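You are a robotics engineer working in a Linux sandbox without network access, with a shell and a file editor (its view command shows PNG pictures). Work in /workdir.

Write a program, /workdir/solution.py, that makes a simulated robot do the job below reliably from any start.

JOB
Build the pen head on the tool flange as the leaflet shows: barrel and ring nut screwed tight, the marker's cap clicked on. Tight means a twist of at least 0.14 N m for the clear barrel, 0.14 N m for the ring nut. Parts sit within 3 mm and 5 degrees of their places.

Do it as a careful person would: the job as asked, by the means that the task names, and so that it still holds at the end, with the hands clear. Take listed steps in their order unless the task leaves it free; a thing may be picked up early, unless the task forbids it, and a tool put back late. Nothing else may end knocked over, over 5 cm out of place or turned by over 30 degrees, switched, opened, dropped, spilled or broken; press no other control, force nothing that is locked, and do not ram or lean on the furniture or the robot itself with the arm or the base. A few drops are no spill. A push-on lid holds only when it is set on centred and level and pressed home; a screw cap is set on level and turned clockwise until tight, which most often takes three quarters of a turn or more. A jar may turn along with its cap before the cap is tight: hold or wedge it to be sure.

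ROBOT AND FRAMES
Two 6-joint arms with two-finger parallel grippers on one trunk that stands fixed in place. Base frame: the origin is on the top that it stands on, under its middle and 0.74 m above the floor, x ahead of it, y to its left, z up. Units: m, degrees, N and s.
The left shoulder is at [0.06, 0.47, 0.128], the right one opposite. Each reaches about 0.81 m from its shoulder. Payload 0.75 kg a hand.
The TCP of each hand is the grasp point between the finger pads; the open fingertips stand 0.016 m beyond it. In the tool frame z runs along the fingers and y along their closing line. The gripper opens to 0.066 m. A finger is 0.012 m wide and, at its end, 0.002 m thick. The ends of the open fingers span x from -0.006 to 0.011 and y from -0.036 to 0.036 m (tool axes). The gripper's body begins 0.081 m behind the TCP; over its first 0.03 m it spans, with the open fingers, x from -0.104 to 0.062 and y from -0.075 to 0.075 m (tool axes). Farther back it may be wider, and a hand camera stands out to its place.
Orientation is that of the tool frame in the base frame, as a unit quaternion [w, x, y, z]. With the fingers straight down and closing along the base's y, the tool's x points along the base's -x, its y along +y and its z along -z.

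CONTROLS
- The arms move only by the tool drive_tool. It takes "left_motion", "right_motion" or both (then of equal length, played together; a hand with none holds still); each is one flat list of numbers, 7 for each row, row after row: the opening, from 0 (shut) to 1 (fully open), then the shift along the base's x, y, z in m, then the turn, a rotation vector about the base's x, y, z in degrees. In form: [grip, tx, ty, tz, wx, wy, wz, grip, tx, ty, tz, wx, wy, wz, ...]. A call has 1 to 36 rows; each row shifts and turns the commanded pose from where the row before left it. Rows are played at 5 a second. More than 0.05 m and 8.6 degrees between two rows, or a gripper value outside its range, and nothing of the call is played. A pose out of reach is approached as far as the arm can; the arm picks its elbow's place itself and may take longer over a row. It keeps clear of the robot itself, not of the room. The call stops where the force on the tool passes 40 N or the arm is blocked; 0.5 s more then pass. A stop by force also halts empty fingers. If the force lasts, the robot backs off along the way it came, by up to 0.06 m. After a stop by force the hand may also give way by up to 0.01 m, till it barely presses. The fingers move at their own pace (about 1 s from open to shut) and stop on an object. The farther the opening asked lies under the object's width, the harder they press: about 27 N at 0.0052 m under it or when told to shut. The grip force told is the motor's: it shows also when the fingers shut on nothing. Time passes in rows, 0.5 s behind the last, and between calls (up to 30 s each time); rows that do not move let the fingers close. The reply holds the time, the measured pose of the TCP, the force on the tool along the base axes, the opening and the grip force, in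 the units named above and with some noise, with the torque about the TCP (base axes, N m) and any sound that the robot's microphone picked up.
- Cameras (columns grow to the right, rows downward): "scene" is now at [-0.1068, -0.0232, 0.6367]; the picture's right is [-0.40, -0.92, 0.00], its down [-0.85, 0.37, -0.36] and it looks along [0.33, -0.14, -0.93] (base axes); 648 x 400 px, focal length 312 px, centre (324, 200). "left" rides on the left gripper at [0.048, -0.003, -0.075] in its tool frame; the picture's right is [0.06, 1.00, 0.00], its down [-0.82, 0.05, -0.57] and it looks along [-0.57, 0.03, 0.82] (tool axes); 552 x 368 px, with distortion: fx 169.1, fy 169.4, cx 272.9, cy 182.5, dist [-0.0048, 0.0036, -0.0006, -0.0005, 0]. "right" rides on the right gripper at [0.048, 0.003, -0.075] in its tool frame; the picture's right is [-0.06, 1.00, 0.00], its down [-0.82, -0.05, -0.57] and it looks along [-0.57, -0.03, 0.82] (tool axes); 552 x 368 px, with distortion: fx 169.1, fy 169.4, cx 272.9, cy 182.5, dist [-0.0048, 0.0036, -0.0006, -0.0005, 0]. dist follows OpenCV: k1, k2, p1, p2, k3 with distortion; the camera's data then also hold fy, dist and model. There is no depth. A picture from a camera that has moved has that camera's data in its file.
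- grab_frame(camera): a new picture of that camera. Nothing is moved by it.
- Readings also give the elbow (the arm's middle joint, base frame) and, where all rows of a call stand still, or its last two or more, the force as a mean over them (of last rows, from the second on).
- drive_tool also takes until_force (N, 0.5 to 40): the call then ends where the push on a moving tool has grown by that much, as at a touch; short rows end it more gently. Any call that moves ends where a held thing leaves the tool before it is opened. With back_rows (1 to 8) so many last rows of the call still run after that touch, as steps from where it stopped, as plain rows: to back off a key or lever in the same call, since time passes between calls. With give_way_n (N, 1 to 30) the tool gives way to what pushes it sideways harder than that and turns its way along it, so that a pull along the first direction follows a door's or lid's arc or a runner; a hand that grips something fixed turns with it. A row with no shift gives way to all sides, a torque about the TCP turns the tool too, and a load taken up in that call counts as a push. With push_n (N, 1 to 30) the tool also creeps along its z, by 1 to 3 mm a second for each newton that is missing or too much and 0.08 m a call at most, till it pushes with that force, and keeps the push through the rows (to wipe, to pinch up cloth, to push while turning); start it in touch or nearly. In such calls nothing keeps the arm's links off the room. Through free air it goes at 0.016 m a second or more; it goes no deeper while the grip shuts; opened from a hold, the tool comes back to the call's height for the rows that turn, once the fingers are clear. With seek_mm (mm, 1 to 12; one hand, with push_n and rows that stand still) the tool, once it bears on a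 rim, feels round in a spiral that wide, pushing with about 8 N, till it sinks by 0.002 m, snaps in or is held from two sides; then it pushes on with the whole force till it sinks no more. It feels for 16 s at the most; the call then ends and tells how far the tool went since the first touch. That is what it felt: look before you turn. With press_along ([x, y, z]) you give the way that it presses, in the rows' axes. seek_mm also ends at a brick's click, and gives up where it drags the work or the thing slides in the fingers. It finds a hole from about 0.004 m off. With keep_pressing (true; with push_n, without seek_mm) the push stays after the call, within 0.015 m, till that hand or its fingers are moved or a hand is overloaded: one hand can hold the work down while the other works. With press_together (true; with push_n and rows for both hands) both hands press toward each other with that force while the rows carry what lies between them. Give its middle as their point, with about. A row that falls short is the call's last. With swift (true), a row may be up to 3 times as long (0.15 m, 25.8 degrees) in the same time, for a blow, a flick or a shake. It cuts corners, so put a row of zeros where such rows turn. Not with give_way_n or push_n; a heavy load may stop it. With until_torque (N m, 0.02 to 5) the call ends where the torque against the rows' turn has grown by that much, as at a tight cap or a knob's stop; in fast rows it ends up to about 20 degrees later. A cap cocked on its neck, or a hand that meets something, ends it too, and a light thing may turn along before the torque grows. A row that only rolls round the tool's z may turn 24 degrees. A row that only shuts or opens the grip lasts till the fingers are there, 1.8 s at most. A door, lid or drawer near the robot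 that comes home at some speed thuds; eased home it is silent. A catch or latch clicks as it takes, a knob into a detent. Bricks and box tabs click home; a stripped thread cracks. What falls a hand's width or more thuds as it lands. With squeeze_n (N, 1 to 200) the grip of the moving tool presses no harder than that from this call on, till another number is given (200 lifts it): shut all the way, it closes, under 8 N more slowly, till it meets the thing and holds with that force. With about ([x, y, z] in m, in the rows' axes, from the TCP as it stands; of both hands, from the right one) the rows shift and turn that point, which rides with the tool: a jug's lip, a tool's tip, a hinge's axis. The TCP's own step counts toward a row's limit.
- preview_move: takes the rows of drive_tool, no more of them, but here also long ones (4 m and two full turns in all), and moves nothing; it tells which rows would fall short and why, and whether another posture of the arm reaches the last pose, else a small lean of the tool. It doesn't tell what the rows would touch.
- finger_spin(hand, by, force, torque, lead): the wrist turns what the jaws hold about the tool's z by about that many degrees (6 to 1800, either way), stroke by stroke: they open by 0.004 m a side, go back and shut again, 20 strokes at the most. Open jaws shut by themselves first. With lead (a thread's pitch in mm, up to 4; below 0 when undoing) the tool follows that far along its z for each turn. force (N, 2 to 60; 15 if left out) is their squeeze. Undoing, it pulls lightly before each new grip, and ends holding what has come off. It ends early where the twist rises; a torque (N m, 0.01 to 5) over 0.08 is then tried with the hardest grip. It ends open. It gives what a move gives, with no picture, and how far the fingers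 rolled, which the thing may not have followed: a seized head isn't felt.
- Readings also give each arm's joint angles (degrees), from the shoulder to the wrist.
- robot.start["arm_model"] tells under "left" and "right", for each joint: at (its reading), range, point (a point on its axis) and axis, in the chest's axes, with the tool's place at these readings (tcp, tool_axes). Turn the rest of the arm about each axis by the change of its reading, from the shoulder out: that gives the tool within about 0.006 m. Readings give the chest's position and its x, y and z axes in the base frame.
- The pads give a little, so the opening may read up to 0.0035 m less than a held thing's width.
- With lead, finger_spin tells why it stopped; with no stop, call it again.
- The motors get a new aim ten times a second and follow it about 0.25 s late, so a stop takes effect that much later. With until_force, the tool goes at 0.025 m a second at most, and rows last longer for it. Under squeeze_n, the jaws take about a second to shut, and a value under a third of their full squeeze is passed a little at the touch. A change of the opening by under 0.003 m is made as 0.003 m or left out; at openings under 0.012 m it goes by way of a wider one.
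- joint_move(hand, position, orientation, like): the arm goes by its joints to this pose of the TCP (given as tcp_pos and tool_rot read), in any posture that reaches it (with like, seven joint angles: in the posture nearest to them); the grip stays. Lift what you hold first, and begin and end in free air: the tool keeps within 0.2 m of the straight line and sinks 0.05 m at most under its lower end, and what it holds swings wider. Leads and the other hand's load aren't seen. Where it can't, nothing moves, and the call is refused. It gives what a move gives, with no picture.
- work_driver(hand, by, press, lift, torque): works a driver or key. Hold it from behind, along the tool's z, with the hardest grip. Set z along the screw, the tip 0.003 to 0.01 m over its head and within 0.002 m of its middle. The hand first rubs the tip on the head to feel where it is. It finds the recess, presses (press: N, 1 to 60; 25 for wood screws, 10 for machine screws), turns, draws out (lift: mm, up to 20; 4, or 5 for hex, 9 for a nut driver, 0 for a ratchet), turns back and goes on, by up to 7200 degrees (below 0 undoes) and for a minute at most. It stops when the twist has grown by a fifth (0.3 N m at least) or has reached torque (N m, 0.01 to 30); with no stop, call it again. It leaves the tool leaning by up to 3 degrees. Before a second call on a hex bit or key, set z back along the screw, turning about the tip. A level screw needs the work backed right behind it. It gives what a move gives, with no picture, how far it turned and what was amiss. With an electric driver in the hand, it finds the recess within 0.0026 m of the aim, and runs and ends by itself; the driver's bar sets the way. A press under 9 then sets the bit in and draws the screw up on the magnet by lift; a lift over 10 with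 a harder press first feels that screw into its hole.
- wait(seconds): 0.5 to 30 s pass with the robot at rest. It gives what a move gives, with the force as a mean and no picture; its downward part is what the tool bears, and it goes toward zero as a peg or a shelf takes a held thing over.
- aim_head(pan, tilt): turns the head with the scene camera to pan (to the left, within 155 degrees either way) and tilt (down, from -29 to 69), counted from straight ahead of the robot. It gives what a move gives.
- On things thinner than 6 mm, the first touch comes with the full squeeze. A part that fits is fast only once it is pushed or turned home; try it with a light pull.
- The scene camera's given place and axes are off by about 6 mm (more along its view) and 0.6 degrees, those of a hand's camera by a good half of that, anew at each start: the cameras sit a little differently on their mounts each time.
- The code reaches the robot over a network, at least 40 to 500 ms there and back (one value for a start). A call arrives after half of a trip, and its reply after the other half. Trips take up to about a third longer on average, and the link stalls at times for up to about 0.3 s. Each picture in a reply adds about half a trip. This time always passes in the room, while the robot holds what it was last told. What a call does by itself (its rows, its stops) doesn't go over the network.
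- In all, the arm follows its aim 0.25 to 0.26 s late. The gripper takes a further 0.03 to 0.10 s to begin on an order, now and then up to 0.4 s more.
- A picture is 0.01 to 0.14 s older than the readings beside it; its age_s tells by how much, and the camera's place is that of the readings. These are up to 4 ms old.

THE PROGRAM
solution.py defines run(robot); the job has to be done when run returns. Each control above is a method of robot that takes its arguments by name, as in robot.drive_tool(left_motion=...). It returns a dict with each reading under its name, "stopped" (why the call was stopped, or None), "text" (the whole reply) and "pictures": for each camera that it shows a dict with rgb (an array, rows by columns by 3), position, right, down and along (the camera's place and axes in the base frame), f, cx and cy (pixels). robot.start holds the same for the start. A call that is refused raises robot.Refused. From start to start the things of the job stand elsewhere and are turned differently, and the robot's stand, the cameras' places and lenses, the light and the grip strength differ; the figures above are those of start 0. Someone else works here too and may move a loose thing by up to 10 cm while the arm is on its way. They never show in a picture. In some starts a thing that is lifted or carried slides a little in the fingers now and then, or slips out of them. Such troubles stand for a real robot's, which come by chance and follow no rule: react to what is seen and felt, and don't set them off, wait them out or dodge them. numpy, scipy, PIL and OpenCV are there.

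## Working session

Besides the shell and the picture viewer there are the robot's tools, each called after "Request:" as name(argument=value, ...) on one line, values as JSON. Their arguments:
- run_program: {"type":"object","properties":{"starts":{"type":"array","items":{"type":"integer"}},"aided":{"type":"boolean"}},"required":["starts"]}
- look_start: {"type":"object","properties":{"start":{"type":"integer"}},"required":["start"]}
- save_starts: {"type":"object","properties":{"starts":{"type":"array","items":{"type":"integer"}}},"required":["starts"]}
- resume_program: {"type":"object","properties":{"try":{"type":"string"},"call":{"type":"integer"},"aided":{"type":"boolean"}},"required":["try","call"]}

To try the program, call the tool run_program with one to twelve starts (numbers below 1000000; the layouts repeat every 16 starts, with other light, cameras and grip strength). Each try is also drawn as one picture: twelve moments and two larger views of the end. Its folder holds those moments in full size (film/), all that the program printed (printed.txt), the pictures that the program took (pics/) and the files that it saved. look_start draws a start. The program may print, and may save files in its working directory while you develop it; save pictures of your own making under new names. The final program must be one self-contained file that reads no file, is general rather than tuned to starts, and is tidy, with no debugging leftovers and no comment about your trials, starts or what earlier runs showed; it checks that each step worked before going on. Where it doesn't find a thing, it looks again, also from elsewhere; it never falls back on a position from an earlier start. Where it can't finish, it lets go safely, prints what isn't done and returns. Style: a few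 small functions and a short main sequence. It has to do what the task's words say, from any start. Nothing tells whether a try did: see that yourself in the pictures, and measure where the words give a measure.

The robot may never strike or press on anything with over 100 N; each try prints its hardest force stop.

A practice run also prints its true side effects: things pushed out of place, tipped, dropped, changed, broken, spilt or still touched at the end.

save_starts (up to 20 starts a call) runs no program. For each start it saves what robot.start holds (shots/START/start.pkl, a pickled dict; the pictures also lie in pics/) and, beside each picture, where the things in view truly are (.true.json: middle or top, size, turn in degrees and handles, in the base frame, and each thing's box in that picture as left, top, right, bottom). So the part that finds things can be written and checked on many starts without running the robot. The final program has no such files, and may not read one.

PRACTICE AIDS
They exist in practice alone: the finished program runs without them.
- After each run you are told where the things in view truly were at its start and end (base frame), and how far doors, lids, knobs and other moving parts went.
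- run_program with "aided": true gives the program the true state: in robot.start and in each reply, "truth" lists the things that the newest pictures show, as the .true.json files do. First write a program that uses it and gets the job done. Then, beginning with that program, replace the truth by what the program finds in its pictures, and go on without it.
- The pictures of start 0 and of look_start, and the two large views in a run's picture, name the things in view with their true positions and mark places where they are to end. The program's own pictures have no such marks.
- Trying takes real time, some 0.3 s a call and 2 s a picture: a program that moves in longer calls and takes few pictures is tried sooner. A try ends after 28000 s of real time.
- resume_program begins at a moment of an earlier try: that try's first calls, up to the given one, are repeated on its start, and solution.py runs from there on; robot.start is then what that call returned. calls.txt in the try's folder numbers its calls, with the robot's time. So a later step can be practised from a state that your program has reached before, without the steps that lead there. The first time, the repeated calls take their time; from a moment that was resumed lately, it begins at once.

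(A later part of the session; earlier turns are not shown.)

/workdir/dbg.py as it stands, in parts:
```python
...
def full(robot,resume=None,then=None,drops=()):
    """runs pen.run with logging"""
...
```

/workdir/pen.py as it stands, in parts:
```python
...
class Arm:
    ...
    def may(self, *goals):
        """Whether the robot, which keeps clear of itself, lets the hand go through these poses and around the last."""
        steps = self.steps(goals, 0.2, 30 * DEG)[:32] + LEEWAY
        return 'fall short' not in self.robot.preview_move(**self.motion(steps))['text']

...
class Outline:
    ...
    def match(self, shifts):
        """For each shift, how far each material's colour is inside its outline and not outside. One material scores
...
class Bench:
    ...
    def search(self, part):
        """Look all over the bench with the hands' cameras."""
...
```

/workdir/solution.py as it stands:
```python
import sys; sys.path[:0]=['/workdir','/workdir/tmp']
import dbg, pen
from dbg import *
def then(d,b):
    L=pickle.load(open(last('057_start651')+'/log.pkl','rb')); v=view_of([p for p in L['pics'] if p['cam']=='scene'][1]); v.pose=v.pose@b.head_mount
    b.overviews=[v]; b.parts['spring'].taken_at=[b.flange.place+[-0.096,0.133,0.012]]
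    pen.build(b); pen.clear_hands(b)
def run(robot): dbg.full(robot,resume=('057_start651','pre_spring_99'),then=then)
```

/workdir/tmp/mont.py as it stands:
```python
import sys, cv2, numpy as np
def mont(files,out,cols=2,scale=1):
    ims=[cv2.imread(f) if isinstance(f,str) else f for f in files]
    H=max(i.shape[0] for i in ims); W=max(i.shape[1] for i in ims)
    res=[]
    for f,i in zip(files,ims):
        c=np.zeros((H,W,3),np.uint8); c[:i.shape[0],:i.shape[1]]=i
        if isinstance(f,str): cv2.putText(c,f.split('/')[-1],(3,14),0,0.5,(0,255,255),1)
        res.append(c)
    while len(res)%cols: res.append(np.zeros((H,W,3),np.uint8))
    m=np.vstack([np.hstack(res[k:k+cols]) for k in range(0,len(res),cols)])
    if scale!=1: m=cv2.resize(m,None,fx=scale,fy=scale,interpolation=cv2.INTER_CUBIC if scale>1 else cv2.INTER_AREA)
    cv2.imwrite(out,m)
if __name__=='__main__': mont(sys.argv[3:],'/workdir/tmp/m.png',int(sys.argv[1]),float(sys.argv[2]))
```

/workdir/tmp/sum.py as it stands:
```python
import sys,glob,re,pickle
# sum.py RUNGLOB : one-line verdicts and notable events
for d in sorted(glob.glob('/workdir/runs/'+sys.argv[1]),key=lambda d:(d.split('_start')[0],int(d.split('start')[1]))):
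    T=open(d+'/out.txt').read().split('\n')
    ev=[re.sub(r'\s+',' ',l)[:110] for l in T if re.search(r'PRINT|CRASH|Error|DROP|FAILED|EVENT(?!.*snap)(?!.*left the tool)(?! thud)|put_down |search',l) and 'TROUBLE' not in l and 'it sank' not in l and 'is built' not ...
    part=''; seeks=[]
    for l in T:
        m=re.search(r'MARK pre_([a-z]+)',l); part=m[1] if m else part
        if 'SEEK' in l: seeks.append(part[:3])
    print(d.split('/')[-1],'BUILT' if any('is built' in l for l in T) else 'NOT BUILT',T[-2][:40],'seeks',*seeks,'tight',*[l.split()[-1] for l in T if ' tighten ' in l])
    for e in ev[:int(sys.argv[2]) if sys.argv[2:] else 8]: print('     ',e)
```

```bash
cd /workdir && cp pen.py solution.py; grep -v "find \(nut\|barrel\|bush\|plunger\)\|glide\|back_off\|MARK\|locate\|TROUBLE\|look at\|settle" runs/062_start651/out.txt | cut -c1-150 | head -120
```

```text
[100]     find spring [-48.7  59.3   8.1] ax[-28.6  49.6] T[-48.3  58.6   8. ] t90
[109]     identify 0.60
[109]     examine spring n9 [-48.8  58.9   8.1] ax[-40.5  40.5] z0.00 T[-45.8  60.5   8. ] t90
[109] pick  spring
[113]     begin take the spring: left n4 [70. 43. 17.] yaw225 pitch-25
[114]   fit1 spring s0.48 [-44.3  65.9   7.3] ax[-40.6  40.4] T[-45.8  60.5   7.9] t90
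[119]     begin take the spring: left n5 [71. 46. 19.] yaw45 pitch20
[121]   fit2 spring s0.42 [-46.8  62.6   6.3] ax[-41.7  39.3] T[-45.6  60.8   7.7] t90
[124]     begin take the spring: left n3 [69. 43. 19.] yaw47 pitch20
[127]   fit3 spring s0.43 [-51.   58.    5.9] ax[-43.   37.9] T[-45.3  61.1   7.8] t90
[130]     begin take the spring: left n3 [65. 39. 20.] yaw49 pitch25
[134]   fit4 spring s0.42 [-48.1  61.    5.3] ax[-43.1  37.6] T[-45.3  61.1   8.7] t90
[134] PRINT Setback: the spring cannot be made out.
[140]     find spring NOT FOUND
[140] search  spring
[143]     find spring NOT FOUND
[146]     find spring [-42.3  63.2   8.1] ax[-40.5  40.5] T[-45.8  60.5   8. ] t90
[157]     identify 0.54
[157]     examine spring n9 [-42.4  66.7   8.1] ax[-55.3  14.8] z0.00 T[-42.7  65.9   8. ] t90
[157] pick  spring
[215]     begin take the spring: right n58 [75. 39. 17.] yaw165 pitch-20
[216] PRINT Setback: the spring is no longer where it was seen.
[222]     find spring NOT FOUND
[222] search  spring
[225]     find spring NOT FOUND
[228]     find spring NOT FOUND
[231]     find spring NOT FOUND
[234]     find spring NOT FOUND
[239]     find spring NOT FOUND
[242]     find spring NOT FOUND
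[245]     find spring NOT FOUND
[248]     find spring NOT FOUND
[248] PRINT Setback: the spring is nowhere to be seen.
[254]     find spring [-47.7  60.3   8.1] ax[-28.6  49.6] T[-48.3  58.6   8. ] t90
[262]     identify 0.53
[262]     examine spring n8 [-64.5  76.4   8.1] ax[ 49.6 -28.6] z0.00 T[-64.7  75.    8. ] t90
[262] pick  spring
[266]     begin take the spring: left n4 [74. 38. 19.] yaw330 pitch40
[267]   fit5 spring s0.43 [-65.2  76.3   7.3] ax[ 49.3 -29.1] T[-64.6  75.1   8. ] t90
[324]     begin take the spring: left n57 [71. 46. 17.] yaw239 pitch-25
[326] PRINT Setback: the spring is no longer where it was seen.
[332]     find spring [-43.3  63.7   8.1] ax[-49.6  28.6] T[-43.9  63.    8. ] t90
[341]     identify 0.55
[341]     examine spring n9 [-44.2  63.9   8.1] ax[-49.6  28.6] z0.00 T[-43.9  63.    8. ] t90
[341] pick  spring
[376]     begin take the spring: right n35 [69. 42. 19.] yaw60 pitch20
[377] PRINT Setback: the spring is no longer where it was seen.
[396]     find spring NOT FOUND
[396] search  spring
[399]     find spring NOT FOUND
[402]     find spring [-43.3  63.2   8.1] ax[-40.5  40.5] T[-45.8  60.5   8. ] t90
[413]     identify 0.55
[413]     examine spring n9 [-62.8  78.1   8.1] ax[ 28.6 -49.6] z0.00 T[-60.3  79.4   8. ] t90
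[413] pick  spring
[417]     begin take the spring: left n4 [69. 40. 20.] yaw30 pitch25
[418] PRINT Setback: the spring is no longer where it was seen.
[424]     find spring NOT FOUND
[424] search  spring
[427]     find spring NOT FOUND
[430]     find spring NOT FOUND
[433]     find spring NOT FOUND
[436]     find spring NOT FOUND
[441]     find spring NOT FOUND
[444]     find spring NOT FOUND
[447]     find spring NOT FOUND
[450]     find spring NOT FOUND
[450] PRINT Setback: the spring is nowhere to be seen.
[456]     find spring [-49.7  59.3   8.1] ax[-28.6  49.6] T[-48.3  58.6   8. ] t90
[464]     identify 0.56
[464]     examine spring n8 [-50.7  57.2   8.1] ax[-28.6  49.6] z0.00 T[-48.3  58.6   8. ] t90
[464] pick  spring
[471]     begin take the spring: left n7 [71. 41. 17.] yaw210 pitch-20
[472]   fit6 spring s0.42 [-47.4  61.2   6.9] ax[-30.7  48.3] T[-47.9  58.9   8.7] t90
[483]     begin take the spring: left n11 [74. 45. 17.] yaw212 pitch-20
[487]   fit7 spring s0.31 [-47.9  61.7   6.1] ax[-30.3  48.4] T[-48.   58.9   9.1] t90
[494] PRINT Setback: the fingers were stopped above the spring.
[500]     find spring [-51.3  72.7   8.1] ax[-49.6 -28.6] T[-43.9  75.    8. ] t90
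[509]     identify 0.57
[509]     examine spring n9 [-65.8  75.4   8.1] ax[ 40.5 -40.5] z0.00 T[-62.8  77.5   8. ] t90
[509] pick  spring
[526]     begin take the spring: right n17 [70. 41. 17.] yaw225 pitch-20
[527]   fit8 spring s0.36 [-59.9  79.6   6.6] ax[ 36.  -44.5] T[-61.8  78.3   8.5] t90
[534]     begin take the spring: right n7 [75. 44. 17.] yaw219 pitch-20
[537]   fit9 spring s0.35 [-59.9  80.7   6. ] ax[ 40.1 -40.8] T[-62.7  77.5   8.7] t90
[547]     close_on right w0.0237 F21.1
[552] put_down  right
[557]     try_travel spring route [75 44 62] [ 77  46 140] [  20 -238  140] [  20 -238   51]
[557]     begin put the spring down: right n5 [  20. -238.   21.] yaw270 pitch-0
[574]     find spring [-114.7 -216.3    8.1] ax[57.3  0. ] T[-115.3 -210.     8. ] t90
[584]     identify 0.59
[584]     examine spring n10 [-114.3 -208.     8.1] ax[57.3  0. ] z0.00 T[-115.3 -210.     8. ] t90
[584] pick  spring
[588]     begin take the spring: right n4 [  24. -238.   20.] yaw0 pitch25
[589]   fit10 spring s0.76 [-113.6 -211.7    7.3] ax[57.2  0.3] T[-115.3 -210.1    7.2] t90
[592]     begin take the spring: right n3 [  24. -241.   20.] yaw0 pitch25
[594]   fit11 spring s0.73 [-114.3 -211.8    7. ] ax[56.8 -0.3] T[-115.2 -209.9    6.5] t90
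[602]     close_on right w0.016 F20.7
[606] put_down  right
[609]     try_travel spring route [  24 -238   66] [  24 -241   67] [  14 -240   51]
[609]     begin put the spring down: right n3 [  14. -240.   21.] yaw180 pitch29
[627]     find spring [ -92.2 -212.2    8.1] ax[-55.3 -14.8] T[ -93.7 -205.9    8. ] t90
[639]     identify 0.47
[639]     examine spring n12 [ -91.6 -212.9    8.1] ax[-55.3  14.8] z0.00 T[ -93.7 -212.1    8. ] t90
[639] pick  spring
[643]     begin take the spring: right n4 [  13. -238.   19.] yaw165 pitch45
[644]   fit12 spring s0.32 [ -92.8 -209.8    7.3] ax[-56.1  11.7] T[ -93.6 -211.4    7.6] t90
[647]     begin take the spring: right n3 [  11. -236.   19.] yaw168 pitch45
[650]   fit13 spring s0.40 [ -93.  -209.3    7.8] ax[-56.4  10. ] T[ -93.5 -211.1    8. ] t90
[657]     close_on right w0.0155 F21.4
[661] put_down  right
[664]     try_travel spring route [  13 -238   65] [  11 -236   65] [  10 -234   51]
[664]     begin put the spring down: right n3 [  10. -234.   21.] yaw330 pitch-38
[683]     find spring [-104.4 -208.8   -0. ] ax[0. 0.] T[-105.3 -208.     0. ] t180
[693]     identify 0.85
[693]     examine spring n10 [-105.  -209.6   -0. ] ax[0. 0.] z1.00 T[-105.3 -208.     0. ] t180
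[693] pick  spring
[697]     begin take the spring: right n4 [  17. -237.   27.] yaw280 pitch-0
[698]   fit14 spring s0.50 [-105.1 -208.3   -0.2] ax[ 0. -0.] T[-105.3 -208.     0. ] t180
[701]     begin take the spring: right n3 [  17. -236.   27.] yaw280 pitch-0
[703]   fit15 spring s0.61 [-105.2 -208.7   -0.6] ax[-0. -0.] T[-105.3 -208.     0. ] t180
```

```bash
cd /workdir
cat > solution.py <<'E'
import sys,os; sys.path[:0]=['/workdir','/workdir/tmp']
import dbg
k=int(os.getcwd().split('start')[-1])%4
def run(robot): dbg.full(robot, drops=[['spring','nut'],['bush','cap'],['marker','plunger'],['barrel','bush']][k])
E
```

```text
(no output)
```

Request:
run_program(starts=[850,851,852,853,854,855,856,858], aided=true)

```text
start 850: the program ran to its end; ended at 1359 s after 838 calls; force stops 0; side effects: none; picture: runs/063_start850/film.png
truly, at the start (base frame, m): long spring middle [0.076, 0.318, 0.012], turned 145.0 degrees; brass plunger middle [0.147, 0.22, 0.012], turned -133.0 degrees; purple ink marker middle [0.147, -0.2, 0.068], turned -90.0 degrees; guide bush middle [0.068, -0.232, 0.008], turned -48.0 degrees; clear barrel middle [0.073, 0.184, 0.017], turned 60.0 degrees; ring nut middle [-0.007, -0.216, 0.01], turned -52.0 degrees; purple marker cap middle [0.148, -0.26, 0.057], turned -90.0 degrees; leaflet middle [0.31, -0.043, 0.133], turned -95.0 degrees
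truly, at the end (base frame, m): long spring middle [0.117, -0.03, 0.044], turned -175.0 degrees; brass plunger middle [0.117, -0.029, 0.068], turned 9.0 degrees; purple ink marker middle [0.117, -0.03, 0.126], turned 29.0 degrees; clear barrel middle [0.117, -0.03, 0.072], turned -14.0 degrees; ring nut middle [0.117, -0.03, 0.125], turned -118.0 degrees; purple marker cap middle [0.118, -0.03, 0.179], turned -90.0 degrees; leaflet middle [0.31, -0.043, 0.133], turned -95.0 degrees; light switch rocker middle [0.435, -0.63, 0.403], turned to 7.0 degrees (shut -7.0, open 7.0)
truly, parts that move: light switch rocker turns from -7 (shut) to 7 (open) degrees: 7 at the start, 7 to 7 on the way, 7 at the end
The pen head is built.

start 851: the program ran to its end; ended at 1300 s after 810 calls; force stops 0; side effects: none; picture: runs/063_start851/film.png
truly, at the start (base frame, m): long spring middle [0.165, 0.144, 0.012], turned -50.0 degrees; brass plunger middle [0.074, 0.177, 0.012], turned -16.0 degrees; purple ink marker middle [0.147, -0.2, 0.068], turned -90.0 degrees; guide bush middle [0.16, -0.13, 0.008], turned -134.0 degrees; clear barrel middle [0.057, -0.162, 0.017], turned -147.0 degrees; ring nut middle [-0.033, -0.19, 0.01], turned 11.0 degrees; purple marker cap middle [0.148, -0.26, 0.057], turned -90.0 degrees; leaflet middle [0.338, -0.03, 0.133], turned -90.0 degrees
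truly, at the end (base frame, m): long spring middle [0.117, -0.031, 0.044], turned -11.0 degrees; brass plunger middle [0.117, -0.029, 0.068], turned 45.0 degrees; purple ink marker middle [0.117, -0.03, 0.126], turned -131.0 degrees; clear barrel middle [0.117, -0.03, 0.072], turned -71.0 degrees; ring nut middle [0.117, -0.03, 0.125], turned -84.0 degrees; purple marker cap middle [0.118, -0.03, 0.179], turned -90.0 degrees; leaflet middle [0.338, -0.03, 0.133], turned -90.0 degrees; light switch rocker middle [0.435, -0.63, 0.403], turned to 7.0 degrees (shut -7.0, open 7.0)
truly, parts that move: light switch rocker turns from -7 (shut) to 7 (open) degrees: 7 at the start, 7 to 7 on the way, 7 at the end
The pen head is built.

start 852: the program ran to its end; ended at 1177 s after 746 calls; force stops 0; side effects: none; picture: runs/063_start852/film.png
truly, at the start (base frame, m): long spring middle [0.086, -0.136, 0.012], turned 104.0 degrees; brass plunger middle [0.139, 0.176, 0.012], turned 139.0 degrees; purple ink marker middle [0.147, -0.2, 0.068], turned -90.0 degrees; guide bush middle [0.062, -0.274, 0.008], turned -143.0 degrees; clear barrel middle [0.046, 0.136, 0.017], turned -32.0 degrees; ring nut middle [0.064, -0.189, 0.01], turned 105.0 degrees; purple marker cap middle [0.148, -0.26, 0.057], turned -90.0 degrees
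truly, at the end (base frame, m): long spring middle [0.117, -0.03, 0.044], turned 56.0 degrees; brass plunger middle [0.118, -0.03, 0.068], turned -171.0 degrees; purple ink marker middle [0.117, -0.03, 0.126], turned -131.0 degrees; clear barrel middle [0.117, -0.03, 0.072], turned 94.0 degrees; ring nut middle [0.117, -0.03, 0.125], turned 103.0 degrees; purple marker cap middle [0.119, -0.03, 0.179], turned -89.0 degrees; leaflet middle [0.293, 0.011, 0.133], turned -85.0 degrees; light switch rocker middle [0.435, -0.63, 0.403], turned to 7.0 degrees (shut -7.0, open 7.0)
truly, parts that move: light switch rocker turns from -7 (shut) to 7 (open) degrees: 7 at the start, 7 to 7 on the way, 7 at the end
The pen head is built.

start 853: the program ran to its end; ended at 1341 s after 849 calls; force stops 0; side effects: none; picture: runs/063_start853/film.png
truly, at the start (base frame, m): long spring middle [0.192, 0.109, 0.012], turned -17.0 degrees; brass plunger middle [0.039, 0.226, 0.012], turned 16.0 degrees; purple ink marker middle [0.147, -0.2, 0.068], turned -90.0 degrees; guide bush middle [0.198, -0.008, 0.008], turned -20.0 degrees; clear barrel middle [0.168, -0.094, 0.017], turned 17.0 degrees; ring nut middle [0.035, -0.188, 0.01], turned -69.0 degrees; purple marker cap middle [0.148, -0.26, 0.057], turned -90.0 degrees
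truly, at the end (base frame, m): long spring middle [0.116, -0.029, 0.044], turned 22.0 degrees; brass plunger middle [0.117, -0.029, 0.068], turned 83.0 degrees; purple ink marker middle [0.116, -0.03, 0.126], turned -131.0 degrees; clear barrel middle [0.117, -0.03, 0.072], turned -92.0 degrees; ring nut middle [0.117, -0.03, 0.125], turned -139.0 degrees; purple marker cap middle [0.118, -0.03, 0.179], turned -89.0 degrees; leaflet middle [0.336, -0.04, 0.133], turned -91.0 degrees; light switch rocker middle [0.435, -0.63, 0.403], turned to 7.0 degrees (shut -7.0, open 7.0)
truly, parts that move: light switch rocker turns from -7 (shut) to 7 (open) degrees: 7 at the start, 7 to 7 on the way, 7 at the end
The pen head is built.

start 854: the program ran to its end; ended at 2495 s after 1499 calls; force stops 0; side effects: none; picture: runs/063_start854/film.png
truly, at the start (base frame, m): long spring middle [0.054, 0.278, 0.012], turned 118.0 degrees; brass plunger middle [-0.056, 0.161, 0.012], turned 116.0 degrees; purple ink marker middle [0.147, -0.15, 0.068], turned -90.0 degrees; guide bush middle [0.013, -0.188, 0.008], turned -97.0 degrees; clear barrel middle [0.105, 0.093, 0.017], turned -8.0 degrees; ring nut middle [-0.014, -0.103, 0.01], turned -130.0 degrees; purple marker cap middle [0.148, -0.21, 0.057], turned -90.0 degrees; leaflet middle [0.316, -0.098, 0.133], turned -90.0 degrees
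truly, at the end (base frame, m): long spring middle [0.117, 0.02, 0.044], turned -159.0 degrees; brass plunger middle [0.117, 0.02, 0.068], turned 135.0 degrees; purple ink marker middle [0.117, 0.02, 0.126], turned 156.0 degrees; clear barrel middle [0.117, 0.02, 0.072], turned 60.0 degrees; ring nut middle [0.117, 0.02, 0.125], turned -20.0 degrees; purple marker cap middle [0.118, 0.019, 0.179], turned -120.0 degrees; leaflet middle [0.317, -0.097, 0.133], turned -90.0 degrees; light switch rocker middle [0.435, -0.58, 0.403], turned to 7.0 degrees (shut -7.0, open 7.0)
truly, parts that move: light switch rocker turns from -7 (shut) to 7 (open) degrees: 7 at the start, 7 to 7 on the way, 7 at the end
The pen head is built.

start 855: the program ran to its end; ended at 1317 s after 896 calls; force stops 0; side effects: none; picture: runs/063_start855/film.png
truly, at the start (base frame, m): long spring middle [0.19, -0.111, 0.012], turned 101.0 degrees; brass plunger middle [-0.045, -0.203, 0.012], turned -53.0 degrees; purple ink marker middle [0.147, -0.2, 0.068], turned -90.0 degrees; guide bush middle [0.164, 0.051, 0.008], turned 138.0 degrees; clear barrel middle [0.036, 0.162, 0.017], turned -52.0 degrees; ring nut middle [0.003, -0.125, 0.01], turned 60.0 degrees; purple marker cap middle [0.148, -0.26, 0.057], turned -90.0 degrees; leaflet middle [0.323, -0.016, 0.133], turned -90.0 degrees
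truly, at the end (base frame, m): long spring middle [0.117, -0.03, 0.044], turned 42.0 degrees; brass plunger middle [0.022, -0.044, 0.011], turned 74.0 degrees; purple ink marker middle [0.147, -0.2, 0.068], turned -90.0 degrees; guide bush middle [0.164, 0.051, 0.008], turned 138.0 degrees; clear barrel middle [0.124, 0.192, 0.017], turned -26.0 degrees; ring nut middle [0.003, -0.125, 0.01], turned 60.0 degrees; purple marker cap middle [0.148, -0.26, 0.057], turned -90.0 degrees; leaflet middle [0.323, -0.016, 0.133], turned -90.0 degrees
truly, parts that move: light switch rocker turns from -7 (shut) to 7 (open) degrees: 7 at the start, 7 to 7 on the way, 7 at the end
Not fitted: barrel, marker, bush, nut, cap

start 856: the program ran to its end; ended at 1821 s after 1484 calls; force stops 0; side effects: ph nut on the floor; picture: runs/063_start856/film.png
truly, at the start (base frame, m): long spring middle [0.077, -0.105, 0.012], turned 62.0 degrees; brass plunger middle [-0.033, 0.165, 0.012], turned 55.0 degrees; purple ink marker middle [0.147, -0.15, 0.068], turned -90.0 degrees; guide bush middle [0.189, -0.186, 0.008], turned -14.0 degrees; clear barrel middle [0.19, 0.008, 0.017], turned -97.0 degrees; ring nut middle [0.185, 0.135, 0.01], turned 21.0 degrees; purple marker cap middle [0.148, -0.21, 0.057], turned -90.0 degrees; leaflet middle [0.344, 0.049, 0.133], turned -92.0 degrees
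truly, at the end (base frame, m): long spring middle [0.117, 0.021, 0.044], turned -10.0 degrees; brass plunger middle [0.117, 0.021, 0.068], turned 136.0 degrees; purple ink marker middle [0.117, 0.021, 0.126], turned -136.0 degrees; guide bush middle [0.117, 0.021, 0.122], turned -166.0 degrees; clear barrel middle [0.117, 0.02, 0.072], turned -108.0 degrees; purple marker cap middle [0.148, -0.21, 0.057], turned -90.0 degrees; leaflet middle [0.344, 0.049, 0.133], turned -92.0 degrees
truly, parts that move: light switch rocker turns from -7 (shut) to 7 (open) degrees: 7 at the start, 7 to 7 on the way, 7 at the end
Not fitted: nut, cap

start 858: the program ran to its end; ended at 1214 s after 858 calls; force stops 4, the hardest at 46 N; side effects: none; picture: runs/063_start858/film.png
truly, at the start (base frame, m): long spring middle [0.033, 0.201, 0.012], turned -143.0 degrees; brass plunger middle [0.081, -0.203, 0.012], turned 161.0 degrees; purple ink marker middle [0.147, -0.2, 0.068], turned -90.0 degrees; guide bush middle [0.205, 0.042, 0.008], turned -88.0 degrees; clear barrel middle [0.105, 0.096, 0.017], turned -65.0 degrees; ring nut middle [0.205, -0.326, 0.01], turned -41.0 degrees; purple marker cap middle [0.148, -0.26, 0.057], turned -90.0 degrees; leaflet middle [0.345, -0.027, 0.133], turned -91.0 degrees
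truly, at the end (base frame, m): long spring middle [0.117, -0.031, 0.044], turned -84.0 degrees; brass plunger middle [0.117, -0.03, 0.068], turned 50.0 degrees; purple ink marker middle [0.018, -0.159, 0.007], turned -94.0 degrees; guide bush middle [0.205, 0.042, 0.008], turned -88.0 degrees; clear barrel middle [0.117, -0.03, 0.072], turned 61.0 degrees; ring nut middle [0.205, -0.326, 0.01], turned -41.0 degrees; purple marker cap middle [0.148, -0.26, 0.057], turned -90.0 degrees; leaflet middle [0.345, -0.027, 0.133], turned -91.0 degrees; light switch rocker middle [0.435, -0.63, 0.403], turned to 7.0 degrees (shut -7.0, open 7.0)
truly, parts that move: light switch rocker turns from -7 (shut) to 7 (open) degrees: 7 at the start, 7 to 7 on the way, 7 at the end
Not fitted: marker, bush, nut, cap
```

```bash
cd /workdir && cp pen.py solution.py; python tmp/sum.py '063*' 16 | cut -c1-160
```

```text
063_start850 BUILT [838] END real 934s cpu 141s seeks spr tight 0.39 0.36
      [116] DROP plunger [139. 84. 101.] yaw146 pitch1
      [118] PRINT Setback: the plunger slipped out of the fingers.
      [398] DROP marker [ 151. -221. 181.] yaw260 pitch0
      [400] PRINT Setback: the marker slipped out of the fingers.
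063_start851 BUILT [810] END real 909s cpu 153s seeks mar tight 0.28 0.42
      [183] DROP barrel [ 66. -140. 86.] yaw207 pitch5
      [185] PRINT Setback: the barrel slipped out of the fingers.
      [500] DROP bush [ 136. -139. 238.] yaw241 pitch1
      [502] PRINT Setback: the bush slipped out of the fingers.
063_start852 BUILT [746] END real 833s cpu 120s seeks mar tight 0.39 0.40
      [505] DROP nut [ 80. -198. 122.] yaw270 pitch0
      [507] PRINT Setback: the nut slipped out of the fingers.
063_start853 BUILT [849] END real 932s cpu 157s seeks tight 0.49 0.32
      [474] DROP bush [190. -74. 149.] yaw306 pitch7
      [476] PRINT Setback: the bush slipped out of the fingers.
      [525] put_down right
063_start854 BUILT [1499] END real 1443s cpu 380s seeks tight 0.35 0.31
      [41] PRINT Setback: the spring is no longer where it was seen.
      [143] DROP plunger [ 16. 189. 107.] yaw71 pitch1
      [145] PRINT Setback: the plunger slipped out of the fingers.
      [194] put_down left
      [245] put_down left
      [535] DROP marker [ 149. -203. 197.] yaw266 pitch1
      [537] PRINT Setback: the marker slipped out of the fingers.
      [575] put_down right
      [750] PRINT Setback: the bush slipped out of the fingers.
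      [784] PRINT Setback: the fingers missed the bush.
      [839] put_down right
      [894] PRINT Setback: the bush slipped out of the fingers.
      [935] put_down right
      [988] put_down right
      [1042] put_down right
      [1098] put_down right
063_start855 NOT BUILT [896] END real 949s cpu 124s seeks bar tight
      [198] DROP barrel [136. 57. 202.] yaw112 pitch36
      [200] PRINT Setback: the barrel slipped out of the fingers.
      [307] PRINT Setback: the barrel sits askew in the fingers.
      [326] PRINT Setback: the barrel sits askew in the fingers.
      [342] PRINT Setback: the barrel sits askew in the fingers.
      [361] PRINT Setback: the barrel sits askew in the fingers.
      [376] PRINT Setback: the barrel sits askew in the fingers.
      [401] PRINT Setback: the barrel sits askew in the fingers.
      [417] PRINT Setback: the barrel sits askew in the fingers.
      [434] PRINT Setback: the barrel sits askew in the fingers.
      [452] PRINT Setback: the barrel sits askew in the fingers.
      [468] PRINT Setback: the barrel sits askew in the fingers.
      [484] PRINT Setback: the barrel sits askew in the fingers.
      [500] PRINT Setback: the barrel sits askew in the fingers.
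      [522] PRINT Setback: the barrel sits askew in the fingers.
      [545] PRINT Setback: the barrel sits askew in the fingers.
063_start856 NOT BUILT [1484] END real 1066s cpu 146s seeks mar tight 0.37
      [526] DROP nut [145. 221. 239.] yaw97 pitch1
      [528] PRINT Setback: the nut slipped out of the fingers.
      [534] search nut
      [560] PRINT Setback: the nut is nowhere to be seen.
      [567] search nut
      [593] PRINT Setback: the nut is nowhere to be seen.
      [599] search nut
      [625] PRINT Setback: the nut is nowhere to be seen.
      [632] search nut
      [658] PRINT Setback: the nut is nowhere to be seen.
      [665] search nut
      [691] PRINT Setback: the nut is nowhere to be seen.
      [698] search nut
      [724] PRINT Setback: the nut is nowhere to be seen.
      [730] search nut
      [756] PRINT Setback: the nut is nowhere to be seen.
063_start858 NOT BUILT [858] END real 878s cpu 125s seeks mar mar tight 0.31
      [107] DROP plunger [120. -26. 101.] yaw211 pitch-4
      [109] PRINT Setback: the plunger slipped out of the fingers.
      [353] DROP marker [ 146. -181. 152.] yaw242 pitch1
      [355] PRINT Setback: the right hand was stopped on its way.
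      [370] PRINT Setback: the marker sits askew in the fingers.
      [387] drive right EVENT stopped in row 2 (right hand): the force on the tool passed its limit at 40 N (the rea
      [393] drive right EVENT stopped in row 2 (right hand): the force on the tool passed its limit at 42 N (the rea
      [401] drive right EVENT stopped in row 2 (right hand): the force on the tool passed its limit at 41 N (the rea
      [412] drive right EVENT stopped in row 2 (right hand): the force on the tool passed its limit at 46 N (the rea
      [482] PRINT Setback: the marker sits askew in the fingers.
      [499] PRINT Setback: the marker sits askew in the fingers.
      [513] PRINT Setback: the marker sits askew in the fingers.
      [527] PRINT Setback: the marker sits askew in the fingers.
      [539] PRINT Setback: the marker sits askew in the fingers.
      [552] PRINT Setback: the marker sits askew in the fingers.
      [565] PRINT Setback: the marker sits askew in the fingers.
```

```bash
cd /workdir && awk -F'[][]' '$2>=198 && $2<=362' runs/063_start855/out.txt | grep -v "find \(nut\|bush\)" | cut -c1-170 | head -100
```

```text
[198]     DROP barrel [136.  57. 202.] yaw112 pitch36
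[200]   TROUBLE in hand_over : the barrel slipped out of the fingers
[200] PRINT Setback: the barrel slipped out of the fingers.
[200] back_off 
[205]     glide True n0 gap[0. 0. 0.] f[-0.6, 0.0, 0.8]
[205] MARK pre_barrel_205
[205] locate  barrel
[206]     find barrel [68.3 30.9 18.5] ax[  6.  -56.9] T[67.5 30.7 18.7] t92
[209]     begin look at the barrel: left n3 [201.  25. 146.] yaw90 pitch25
[212]     begin look at the barrel: left n2 [121. -45. 146.] yaw180 pitch25
[215]     identify 0.95
[215]     examine barrel n9 [65.4 31.1 18.5] ax[  6.  -56.9] z-0.03 T[67.5 30.7 18.7] t92
[215] pick  barrel
[219]     begin take the barrel: right n4 [193. -48.  27.] yaw276 pitch-0
[220]   fit17 barrel s0.75 [66.5 28.7 18.4] ax[  6.4 -56.7] T[67.1 30.5 21.1] t92
[223]     begin take the barrel: right n3 [194. -52.  24.] yaw276 pitch10
[225]     settle True n2 gap[ 0.2  0.6 -1.8] 0.3
[226]   fit18 barrel s0.70 [66.2 27.5 18.3] ax[  6.6 -56.8] T[66.9 30.6 20. ] t92
[228]     settle True n2 gap[-0.8  0.1  0.4] 0.1
[234]     glide True n6 gap[ 0.7 -0.6 -0.7] f[-0.2, 0.2, 1.3]
[235]     settle True n1 gap[0.1 0.3 0.7] 0.1
[236]     close_on right w0.0287 F33.0
[241]     glide True n5 gap[ 0.4 -0.8 -1. ] f[0.1, 0.2, -2.8] foot 65.3
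[241] hand_over  right
[245]     try_travel barrel route [194 -52  85] [194 -52 140] [142  59 210] [142  59 210]
[245]     begin hand the barrel over: right n4 [142.  59. 210.] yaw112 pitch-38
[249]     begin hand the barrel over: left n4 [119.  98. 231.] yaw107 pitch38
[250]     settle True n1 gap[ 0.3 -0.7 -1.4] 0.5
[252]   fit19 barrel s0.83 [ 44.2  75.3 163.2] ax[-27.6  31.3] T[ 42.8  74.7 164.8] t45
[252]   fit20 barrel s0.81 [ 43.   72.7 164.5] ax[-26.9  31.5] T[ 42.2  74.5 164.5] t45
[254]     settle True n2 gap[-0.   0.4  2.6] 0.3
[256]   fit21 barrel s0.81 [ 43.9  75.  163.4] ax[-27.6  31.4] T[ 42.8  74.6 164.8] t45
[256]   fit22 barrel s0.80 [ 42.7  72.9 163.9] ax[-26.9  31.4] T[ 42.2  74.6 164.4] t45
[258]     settle True n2 gap[-0.3  1.  -0.5] 0.5
[262]     settle True n3 gap[ 0.3 -0.7  0.6] 0.3
[263]     close_on left w0.0293 F32.9
[267] set_in  left
[270]     try_travel barrel route [ 94 125 265] [123 -32 193]
[270]     begin set the barrel in: left n3 [123. -32. 120.] yaw160 pitch-0
[273]     begin watch: right n3 [ 122. -161.  185.] yaw270 pitch35
[275]   fit23 barrel s0.69 [-1.5  1.2 95.2] ax[-1.4 -0.6] T[-2.1 -0.5 96. ] t2 flange s0.87
[275]   fit24 barrel s0.73 [-1.9  1.4 94.7] ax[-0.6 -1.1] T[-2.8 -0.1 96. ] t2 flange s0.88
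[275]   fit25 plunger s0.74 [-2. -3. 56.] ax[-0. -0.] T[-2.3 -3.  56. ] t0
[275] pass_gate  left  
[276]     glide True n1 gap[1.2 0.8 0.3] f[0.5, -8.2, 1.9] foot 84.7
[284]     settle False n8 gap[-0.  -0.5  0.9] 0.2
[286]   fit26 barrel s0.77 [ 0.1  0.6 82.3] ax[ 0.1 -0.2] T[-0.4 -0.8 84. ] t1 flange s0.88
[286]   fit27 barrel s0.79 [-0.1  0.7 81.9] ax[ 0.8 -0.5] T[-1.  -0.6 84. ] t1 flange s0.87
[290]     glide False n4 gap[  0.8  -1.  -11.7] f[-0.4, 5.7, 1.4] foot 77.7
[291]     SEEK [ -7.7 -13.1  62.1] ax[1.8 1.4] it sank and bears again, or is held from
[291]     drive left EVENT  stopped in row 3 (left hand): it sank and bears again, or is held from two sides; the commanded pose is now the measured one
[293]     settle True n2 gap[-0.6 -1.1  0.5] 0.3
[293] pass_gate  left  
[297]     glide False n4 gap[  0.5   1.2 -16.1] f[-0.9, 4.5, 5.3] foot 54.1
[305]     settle False n8 gap[-3.2 -1.4 -0.4] 0.4
[307]   fit28 barrel s0.21 [-2.3  4.3 36.5] ax[-0.3 -0.1] T[-2.1  1.1 63. ] t6 flange s0.92
[307]   fit29 barrel s0.28 [-4.1  2.9 37.3] ax[-0.8  0.6] T[-1.6  0.4 63. ] t6 flange s0.93
[307]   TROUBLE in pass_gate : the barrel sits askew in the fingers
[307]   TROUBLE in set_in : the barrel sits askew in the fingers
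[307] PRINT Setback: the barrel sits askew in the fingers.
[307] back_off 
[319]     glide True n8 gap[ 0.5  0.6 -0. ] f[-1.0, 9.0, -4.5] foot 151.0
[319] MARK pre_barrel_319
[319] set_in  left
[322]     try_travel barrel route [ 94 125 265] [123 -32 193] [132 -33 194]
[322]     begin set the barrel in: left n3 [132. -33. 121.] yaw180 pitch-0
[324]     begin watch: right n2 [ 122. -141.  185.] yaw270 pitch35
[326]   fit30 barrel s0.17 [-2.3 -1.9 91. ] ax[ 0.  -0.8] T[  0.7  -3.3 111. ] t6 flange s0.91
[326]   fit31 barrel s0.24 [-1.7 -2.1 92.4] ax[-1.1 -0.5] T[  1.7  -3.6 111. ] t6 flange s0.92
[326]   TROUBLE in set_in : the barrel sits askew in the fingers
[326] PRINT Setback: the barrel sits askew in the fingers.
[326] back_off 
[335]     glide True n5 gap[-0.3  0.  -0.2] f[-1.7, 6.6, -4.4] foot 158.7
[335] MARK pre_barrel_335
[335] set_in  left
[338]     try_travel barrel route [ 94 125 265] [123 -32 193] [132 -33 194] [134 -38 186]
[338]     begin set the barrel in: left n3 [134. -38. 113.] yaw150 pitch-1
[340]     begin watch: right n2 [  94. -137.  185.] yaw255 pitch35
[342]   fit32 barrel s0.21 [-3.   0.3 84.3] ax[ 0.9 -1.3] T[  1.   -2.9 106. ] t9 flange s0.91
[342]   fit33 barrel s0.24 [-3.  -0.2 85.1] ax[-0.3  0.2] T[  2.   -4.2 106. ] t9 flange s0.91
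[342]   TROUBLE in set_in : the barrel sits askew in the fingers
[342] PRINT Setback: the barrel sits askew in the fingers.
[342] back_off 
[352]     glide False n6 gap[  6.  -55.9  66.8] f[1.5, -7.6, 0.9] foot 89.6
[352] MARK pre_barrel_352
[352] set_in  left
[357]     try_travel barrel route [127  16 183] [150 250 189] [136 -32 189] [136 -32 189]
[357]     begin set the barrel in: left n5 [136. -32. 116.] yaw180 pitch-1
[359]     begin watch: right n2 [  67. -126.  185.] yaw240 pitch35
[361]   fit34 barrel s0.24 [ 0.2 -1.4 95.5] ax[-0.1 -0.1] T[  4.8  -1.9 114. ] t7 flange s0.91
[361]   fit35 barrel s0.23 [ 0.3 -1.2 95.4] ax[-0.2 -0.4] T[  4.8  -1.6 114. ] t7 flange s0.91
[361]   TROUBLE in set_in : the barrel sits askew in the fingers
[361] PRINT Setback: the barrel sits askew in the fingers.
[361] back_off 
```

```bash
cd /workdir && awk -F'[][]' '$2>=335 && $2<=515' runs/063_start858/out.txt | grep -v "find \(nut\|bush\)" | cut -c1-190 | head -110
```

```text
[343]     glide True n11 gap[-0.1  0.7  0.7] f[1.1, 0.6, 1.4]
[345]     settle True n2 gap[ 0.5 -0.6 -0.3] 0.6
[346]     close_on right w0.0116 F33.1
[350]     glide True n4 gap[ 0.6  0.5 -0. ] f[0.4, -0.1, -2.8] foot 48.7
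[350] set_in  right
[353]     DROP marker [ 146. -181.  152.] yaw242 pitch1
[355]   TROUBLE in set_in : the right hand was stopped on its way
[355] PRINT Setback: the right hand was stopped on its way.
[355] back_off 
[356]     glide True n0 gap[0. 0. 0.] f[0.5, -0.1, 0.2]
[363]     glide True n7 gap[ 0.4 -0.6  0.5] f[-0.9, -2.2, -3.5] foot 159.4
[363] MARK pre_marker_363
[363] set_in  right
[366]     try_travel marker route [ 149 -200  179] [ 148 -199  180] [122 -30 227] [122 -30 227]
[366]     begin set the marker in: right n3 [122. -30. 152.] yaw180 pitch1
[368]     begin watch: left n2 [119.  80. 227.] yaw90 pitch35
[370]   fit28 marker s0.19 [  6.6   2.4 139.3] ax[-0.9  1.3] T[  8.7 -11.4 108. ] t11 flange s0.96
[370]   fit29 marker s0.19 [  6.4   2.8 139.5] ax[-0.7  1. ] T[  8.4 -11.1 108. ] t11 flange s0.96
[370]   TROUBLE in set_in : the marker sits askew in the fingers
[370] PRINT Setback: the marker sits askew in the fingers.
[370] back_off 
[376]     glide True n2 gap[ 0.9 -0.9 -0.8] f[-0.8, -7.1, -3.8] foot 163.6
[376] MARK pre_marker_376
[376] set_in  right
[379]     try_travel marker route [ 148 -199  180] [122 -30 227] [122 -30 227] [122 -34 224]
[379]     begin set the marker in: right n3 [122. -34. 149.] yaw210 pitch1
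[381]     begin watch: left n2 [ 74.  48. 227.] yaw120 pitch35
[383]   fit30 marker s0.32 [ -6.1  12.3 145.7] ax[-0.1 -2.5] T[  4.8  -4.2 122.1] t8 flange s0.98
[383]   fit31 marker s0.28 [ -5.9  13.2 145.4] ax[ 0.7 -6.6] T[  4.    0.4 122.4] t8 flange s0.98
[383] pass_gate  right  
[387]     drive right EVENT  stopped in row 2 (right hand): the force on the tool passed its limit at 40 N (the readings are from after the stop); the commanded pose is now the measured one
[388]     glide False n5 gap[ -4.6   2.4 -17.4] f[-1.2, -5.6, -3.9] foot 144.5
[393]     drive right EVENT  stopped in row 2 (right hand): the force on the tool passed its limit at 42 N (the readings are from after the stop); the commanded pose is now the measured one
[396]     settle False n8 gap[-0.3  0.1 -9.1] 1.4
[398]   fit32 marker s0.44 [ -1.7   5.  133.3] ax[-0.5 -1.3] T[  8.2  -8.5 122. ] t1 flange s0.97
[398]   fit33 marker s0.48 [ -1.6   5.9 133.4] ax[ 0.8 -4.3] T[  6.8  -5.2 122.2] t1 flange s0.98
[401]     drive right EVENT  stopped in row 2 (right hand): the force on the tool passed its limit at 41 N (the readings are from after the stop); the commanded pose is now the measured one
[406]     settle False n8 gap[ 0.9 -0.  -6.9] 1.0
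[408]   fit34 marker s0.36 [ -1.2   3.9 133.2] ax[-0.2 -1. ] T[  8.9 -11.9 122. ] t2 flange s0.97
[408]   fit35 marker s0.52 [ -1.2   4.8 133.2] ax[ 1.4 -5.1] T[  7.1  -7.3 122.3] t2 flange s0.97
[412]     drive right EVENT  stopped in row 2 (right hand): the force on the tool passed its limit at 46 N (the readings are from after the stop); the commanded pose is now the measured one
[416]     settle False n8 gap[ 2.  -0.4 -6. ] 1.1
[418]   fit36 marker s0.49 [ -1.4   2.7 132.6] ax[ 0.1 -1.1] T[  6.6  -9.8 122. ] t2 flange s0.97
[418]   fit37 marker s0.53 [ -0.4   2.2 132.9] ax[-1.1 -1.1] T[  7.9  -9.8 122. ] t2 flange s0.98
[421]     glide False n3 gap[  0.4   1.2 -24.5] f[-2.9, 0.0, 21.1] foot 132.5
[422]     SEEK [ 15.4 -27.7 110.4] ax[-1.8 11.4] None
[426]     settle False n4 gap[-1.6  0.3  1.1] 0.6
[426] pass_gate  right  
[429]     glide True n3 gap[-1.1  0.7 -1.5] f[2.7, 1.6, 4.2] foot 86.4
[436]     settle True n7 gap[-0.4 -0.2 -0.6] 0.5
[438]   fit38 marker s0.36 [ 1.6 -0.  83. ] ax[-0.2  0.4] T[ 11.9 -14.5  74. ] t9 flange s0.98
[438]   fit39 marker s0.40 [ 2.8  3.5 83.7] ax[-1.4 -1.9] T[ 13.3 -11.9  74.1] t9 flange s0.98
[446]     settle False n8 gap[ 1.4  0.2 -0.1] 0.5
[448]   fit40 marker s0.27 [ 1.1  0.8 84.2] ax[-0.2  0.2] T[ 12.  -14.2  75. ] t11 flange s0.98
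[448]   fit41 marker s0.41 [ 3.1  3.8 84.7] ax[-2.4 -2.2] T[ 14.4 -11.5  75.1] t11 flange s0.98
[456]     settle False n8 gap[0.1 0.1 0.9] 0.4
[458]   fit42 marker s0.31 [-1.2 -1.2 81.3] ax[0.3 0.3] T[ 10.3 -14.3  74. ] t10 flange s0.98
[458]   fit43 marker s0.32 [-1.9  3.  79.3] ax[ 0.5 -2.2] T[ 10.1 -11.5  74.1] t10 flange s0.99
[461]     glide False n3 gap[ -0.5   0.3 -22.4] f[2.6, -7.2, -2.1] foot 80.5
[462]     SEEK [10.9 -3.4 35.7] ax[-0.2  2.4]  it sank and bears again, or is held fro
[462]     drive right EVENT  stopped in row 3 (right hand): it sank and bears again, or is held from two sides; the commanded pose is now the measured one
[466]     settle False n4 gap[-7.7  1.9  0.3] 1.0
[472]     glide True n6 gap[ 38.5 -10.    1.4] f[-0.5, -4.3, -2.7] foot 84.4
[480]     settle False n8 gap[ 0.4  1.4 -0.2] 0.5
[482]   fit44 marker s0.16 [ 2.5  3.1 82.1] ax[-0.1  0.3] T[31.8 -1.3 85. ] t46 flange s0.97
[482]   fit45 marker s0.22 [-0.5  3.6 80.1] ax[2.2 1.5] T[29.3 -2.7 85.1] t46 flange s0.98
[482]   TROUBLE in pass_gate : the marker sits askew in the fingers
[482]   TROUBLE in set_in : the marker sits askew in the fingers
[482] PRINT Setback: the marker sits askew in the fingers.
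[482] back_off 
[492]     glide True n6 gap[-0.7 -0.2  0.2] f[0.7, 1.1, -1.3] foot 145.0
[492] MARK pre_marker_492
[492] set_in  right
[495]     try_travel marker route [122 -30 227] [122 -30 227] [122 -34 224] [111 -46 242]
[495]     begin set the marker in: right n3 [111. -46. 167.] yaw180 pitch-0
[497]     begin watch: left n2 [148.  76. 227.] yaw75 pitch35
[499]   fit46 marker s0.16 [  6.3  -2.  141.3] ax[-1.6  0.1] T[ 26.5 -19.1 147. ] t50 flange s0.92
[499]   fit47 marker s0.14 [  6.6  -1.5 140.3] ax[-2.7 -3.3] T[ 27.7 -15.3 147.2] t50 flange s0.92
[499]   TROUBLE in set_in : the marker sits askew in the fingers
[499] PRINT Setback: the marker sits askew in the fingers.
[499] back_off 
[506]     glide True n3 gap[-0.1 -0.  -1.1] f[-0.5, -4.2, -2.0] foot 147.4
[506] MARK pre_marker_506
[506] set_in  right
[509]     try_travel marker route [122 -30 227] [122 -34 224] [111 -46 242] [116 -46 241]
[509]     begin set the marker in: right n3 [116. -46. 166.] yaw210 pitch-0
[511]     begin watch: left n2 [ 91.  76. 227.] yaw105 pitch35
[513]   fit48 marker s0.23 [ -7.3  -0.8 133.8] ax[0.5 0.9] T[ 22.2  -3.  137. ] t47 flange s0.98
[513]   fit49 marker s0.17 [ -7.8  -1.2 134.1] ax[3.1 0.3] T[ 19.3  -2.3 137.1] t47 flange s0.98
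[513]   TROUBLE in set_in : the marker sits askew in the fingers
[513] PRINT Setback: the marker sits askew in the fingers.
[513] back_off 
```

```bash
cd /workdir && cat > tmp/st.py <<'E'
import glob,re,numpy as np,collections
np.set_printoptions(suppress=True,precision=2,linewidth=200)
S=collections.defaultdict(list); P=[]; G=collections.Counter()
num=r'\[\s*([-\d.]+)\s+([-\d.]+)\s+([-\d.]+)\s*\]'
for run in sorted(glob.glob('runs/0[3-6]*/out.txt')):
    if run<'runs/039': continue
    L=open(run).read().split('\n'); st=None
    for i,l in enumerate(L):
        m=re.match(r'\[\d+\] (\w+) ',l)
        if m and m.group(1) not in('PRINT',): 
            st=m.group(1)
            if st=='pass_gate':
                nx=L[i+1]
                if 'glide' in nx: G['True' in nx]+=1
                if 'glide False' in nx: print(run[5:-8],nx[:100])
        m=re.search(r'fit\d+ (\w+) s([\d.]+) '+num+r'.*T'+num,l)
        if not m: continue
        x=np.array(m.groups()[2:],float); e=x[:3]-x[3:]
        if st in('set_in','pass_gate') and 'flange' in l: S[m.group(1)].append((float(m.group(2)),np.linalg.norm(e),run[5:-8]))
        if st=='set_in' and 'flange' not in l and m.group(1)=='plunger': P.append(np.r_[x[:2],x[3:5]])
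print(G)
for k,v in S.items():
    good=np.array([s for s,e,r in v if e<5]); bad=[(s,round(e)) for s,e,r in v if e>=5]
    print(k,len(good),np.percentile(good,[0,0.5,2,10,50]),'bad',sorted(bad)[-12:])
P=np.array(P); e=P[:,:2]-P[:,2:]; print(len(P),'err mean',e.mean(0),'sd',e.std(0),'max',np.abs(e).max(0)); print('true off',np.sort(np.hypot(*P[:,2:].T))[-12:]); print('seen off',np.sort(np.hypot(*P[:,:2].T))[-12:],np.median(np.hypot(*P[:,:2].T)))
E
python tmp/st.py
```

```text
042_start215 [559]     glide False n3 gap[-0.4  3.2 -7.4] f[-1.5, -5.8, -2.8] foot 134.4
044_start221 [872]     glide False n3 gap[ 0.8  3.  -7. ] f[-1.4, -6.1, -2.7] foot 134.0
045_start226 [544]     glide False n3 gap[-1.7  4.  -6.5] f[-1.1, -6.7, -2.8] foot 200.8
045_start227 [342]     glide False n2 gap[-12.8   6.1  11.1] f[-0.8, 2.0, 3.6] foot 26.9
046_start412 [639]     glide False n3 gap[-0.6  2.3 -6.6] f[-1.2, -6.4, -3.4] foot 201.6
046_start422 [664]     glide False n3 gap[-1.2  1.6 -8.7] f[-0.4, -8.6, -5.7] foot 203.7
047_start421 [712]     glide False n2 gap[ -2.1   4.5 -10.8] f[-1.0, -0.7, -2.9] foot 205.7
057_start654 [726]     glide False n3 gap[ -0.2   2.1 -10.3] f[-0.7, -8.2, -3.4] foot 204.7
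063_start855 [297]     glide False n4 gap[  0.5   1.2 -16.1] f[-0.9, 4.5, 5.3] foot 54.1
Counter({True: 949, False: 9})
plunger 532 [0.47 0.52 0.55 0.58 0.64] bad [(0.57, 244), (0.58, 305), (0.58, 305), (0.59, 252), (0.59, 308), (0.6, 308), (0.65, 252), (0.66, 244)]
barrel 740 [0.51 0.64 0.69 0.74 0.8 ] bad [(0.26, 20), (0.26, 20), (0.26, 20), (0.26, 21), (0.26, 22), (0.27, 14), (0.27, 17), (0.27, 20), (0.27, 21), (0.28, 14), (0.28, 20), (0.28, 26)]
marker 656 [0.33 0.4  0.42 0.47 0.55] bad [(0.31, 19), (0.32, 20), (0.32, 31), (0.36, 20), (0.36, 22), (0.4, 21), (0.41, 21), (0.44, 20), (0.48, 18), (0.49, 18), (0.52, 18), (0.53, 18)]
bush 552 [0.61 0.62 0.63 0.68 0.79] bad []
nut 540 [0.36 0.46 0.69 0.75 0.8 ] bad []
cap 352 [0.52 0.59 0.6  0.63 0.68] bad []
64 err mean [0.75 2.76] sd [ 5.53 20.65] max [ 44.5 166.5]
true off [  1.22   1.22   1.3    1.97   2.02   2.12   2.12   2.12   2.39   3.78   5.68 175.23]
seen off [1.92 1.94 1.99 2.02 2.1  2.75 2.95 3.01 3.04 3.08 3.61 5.15] 0.9757587299139943
```

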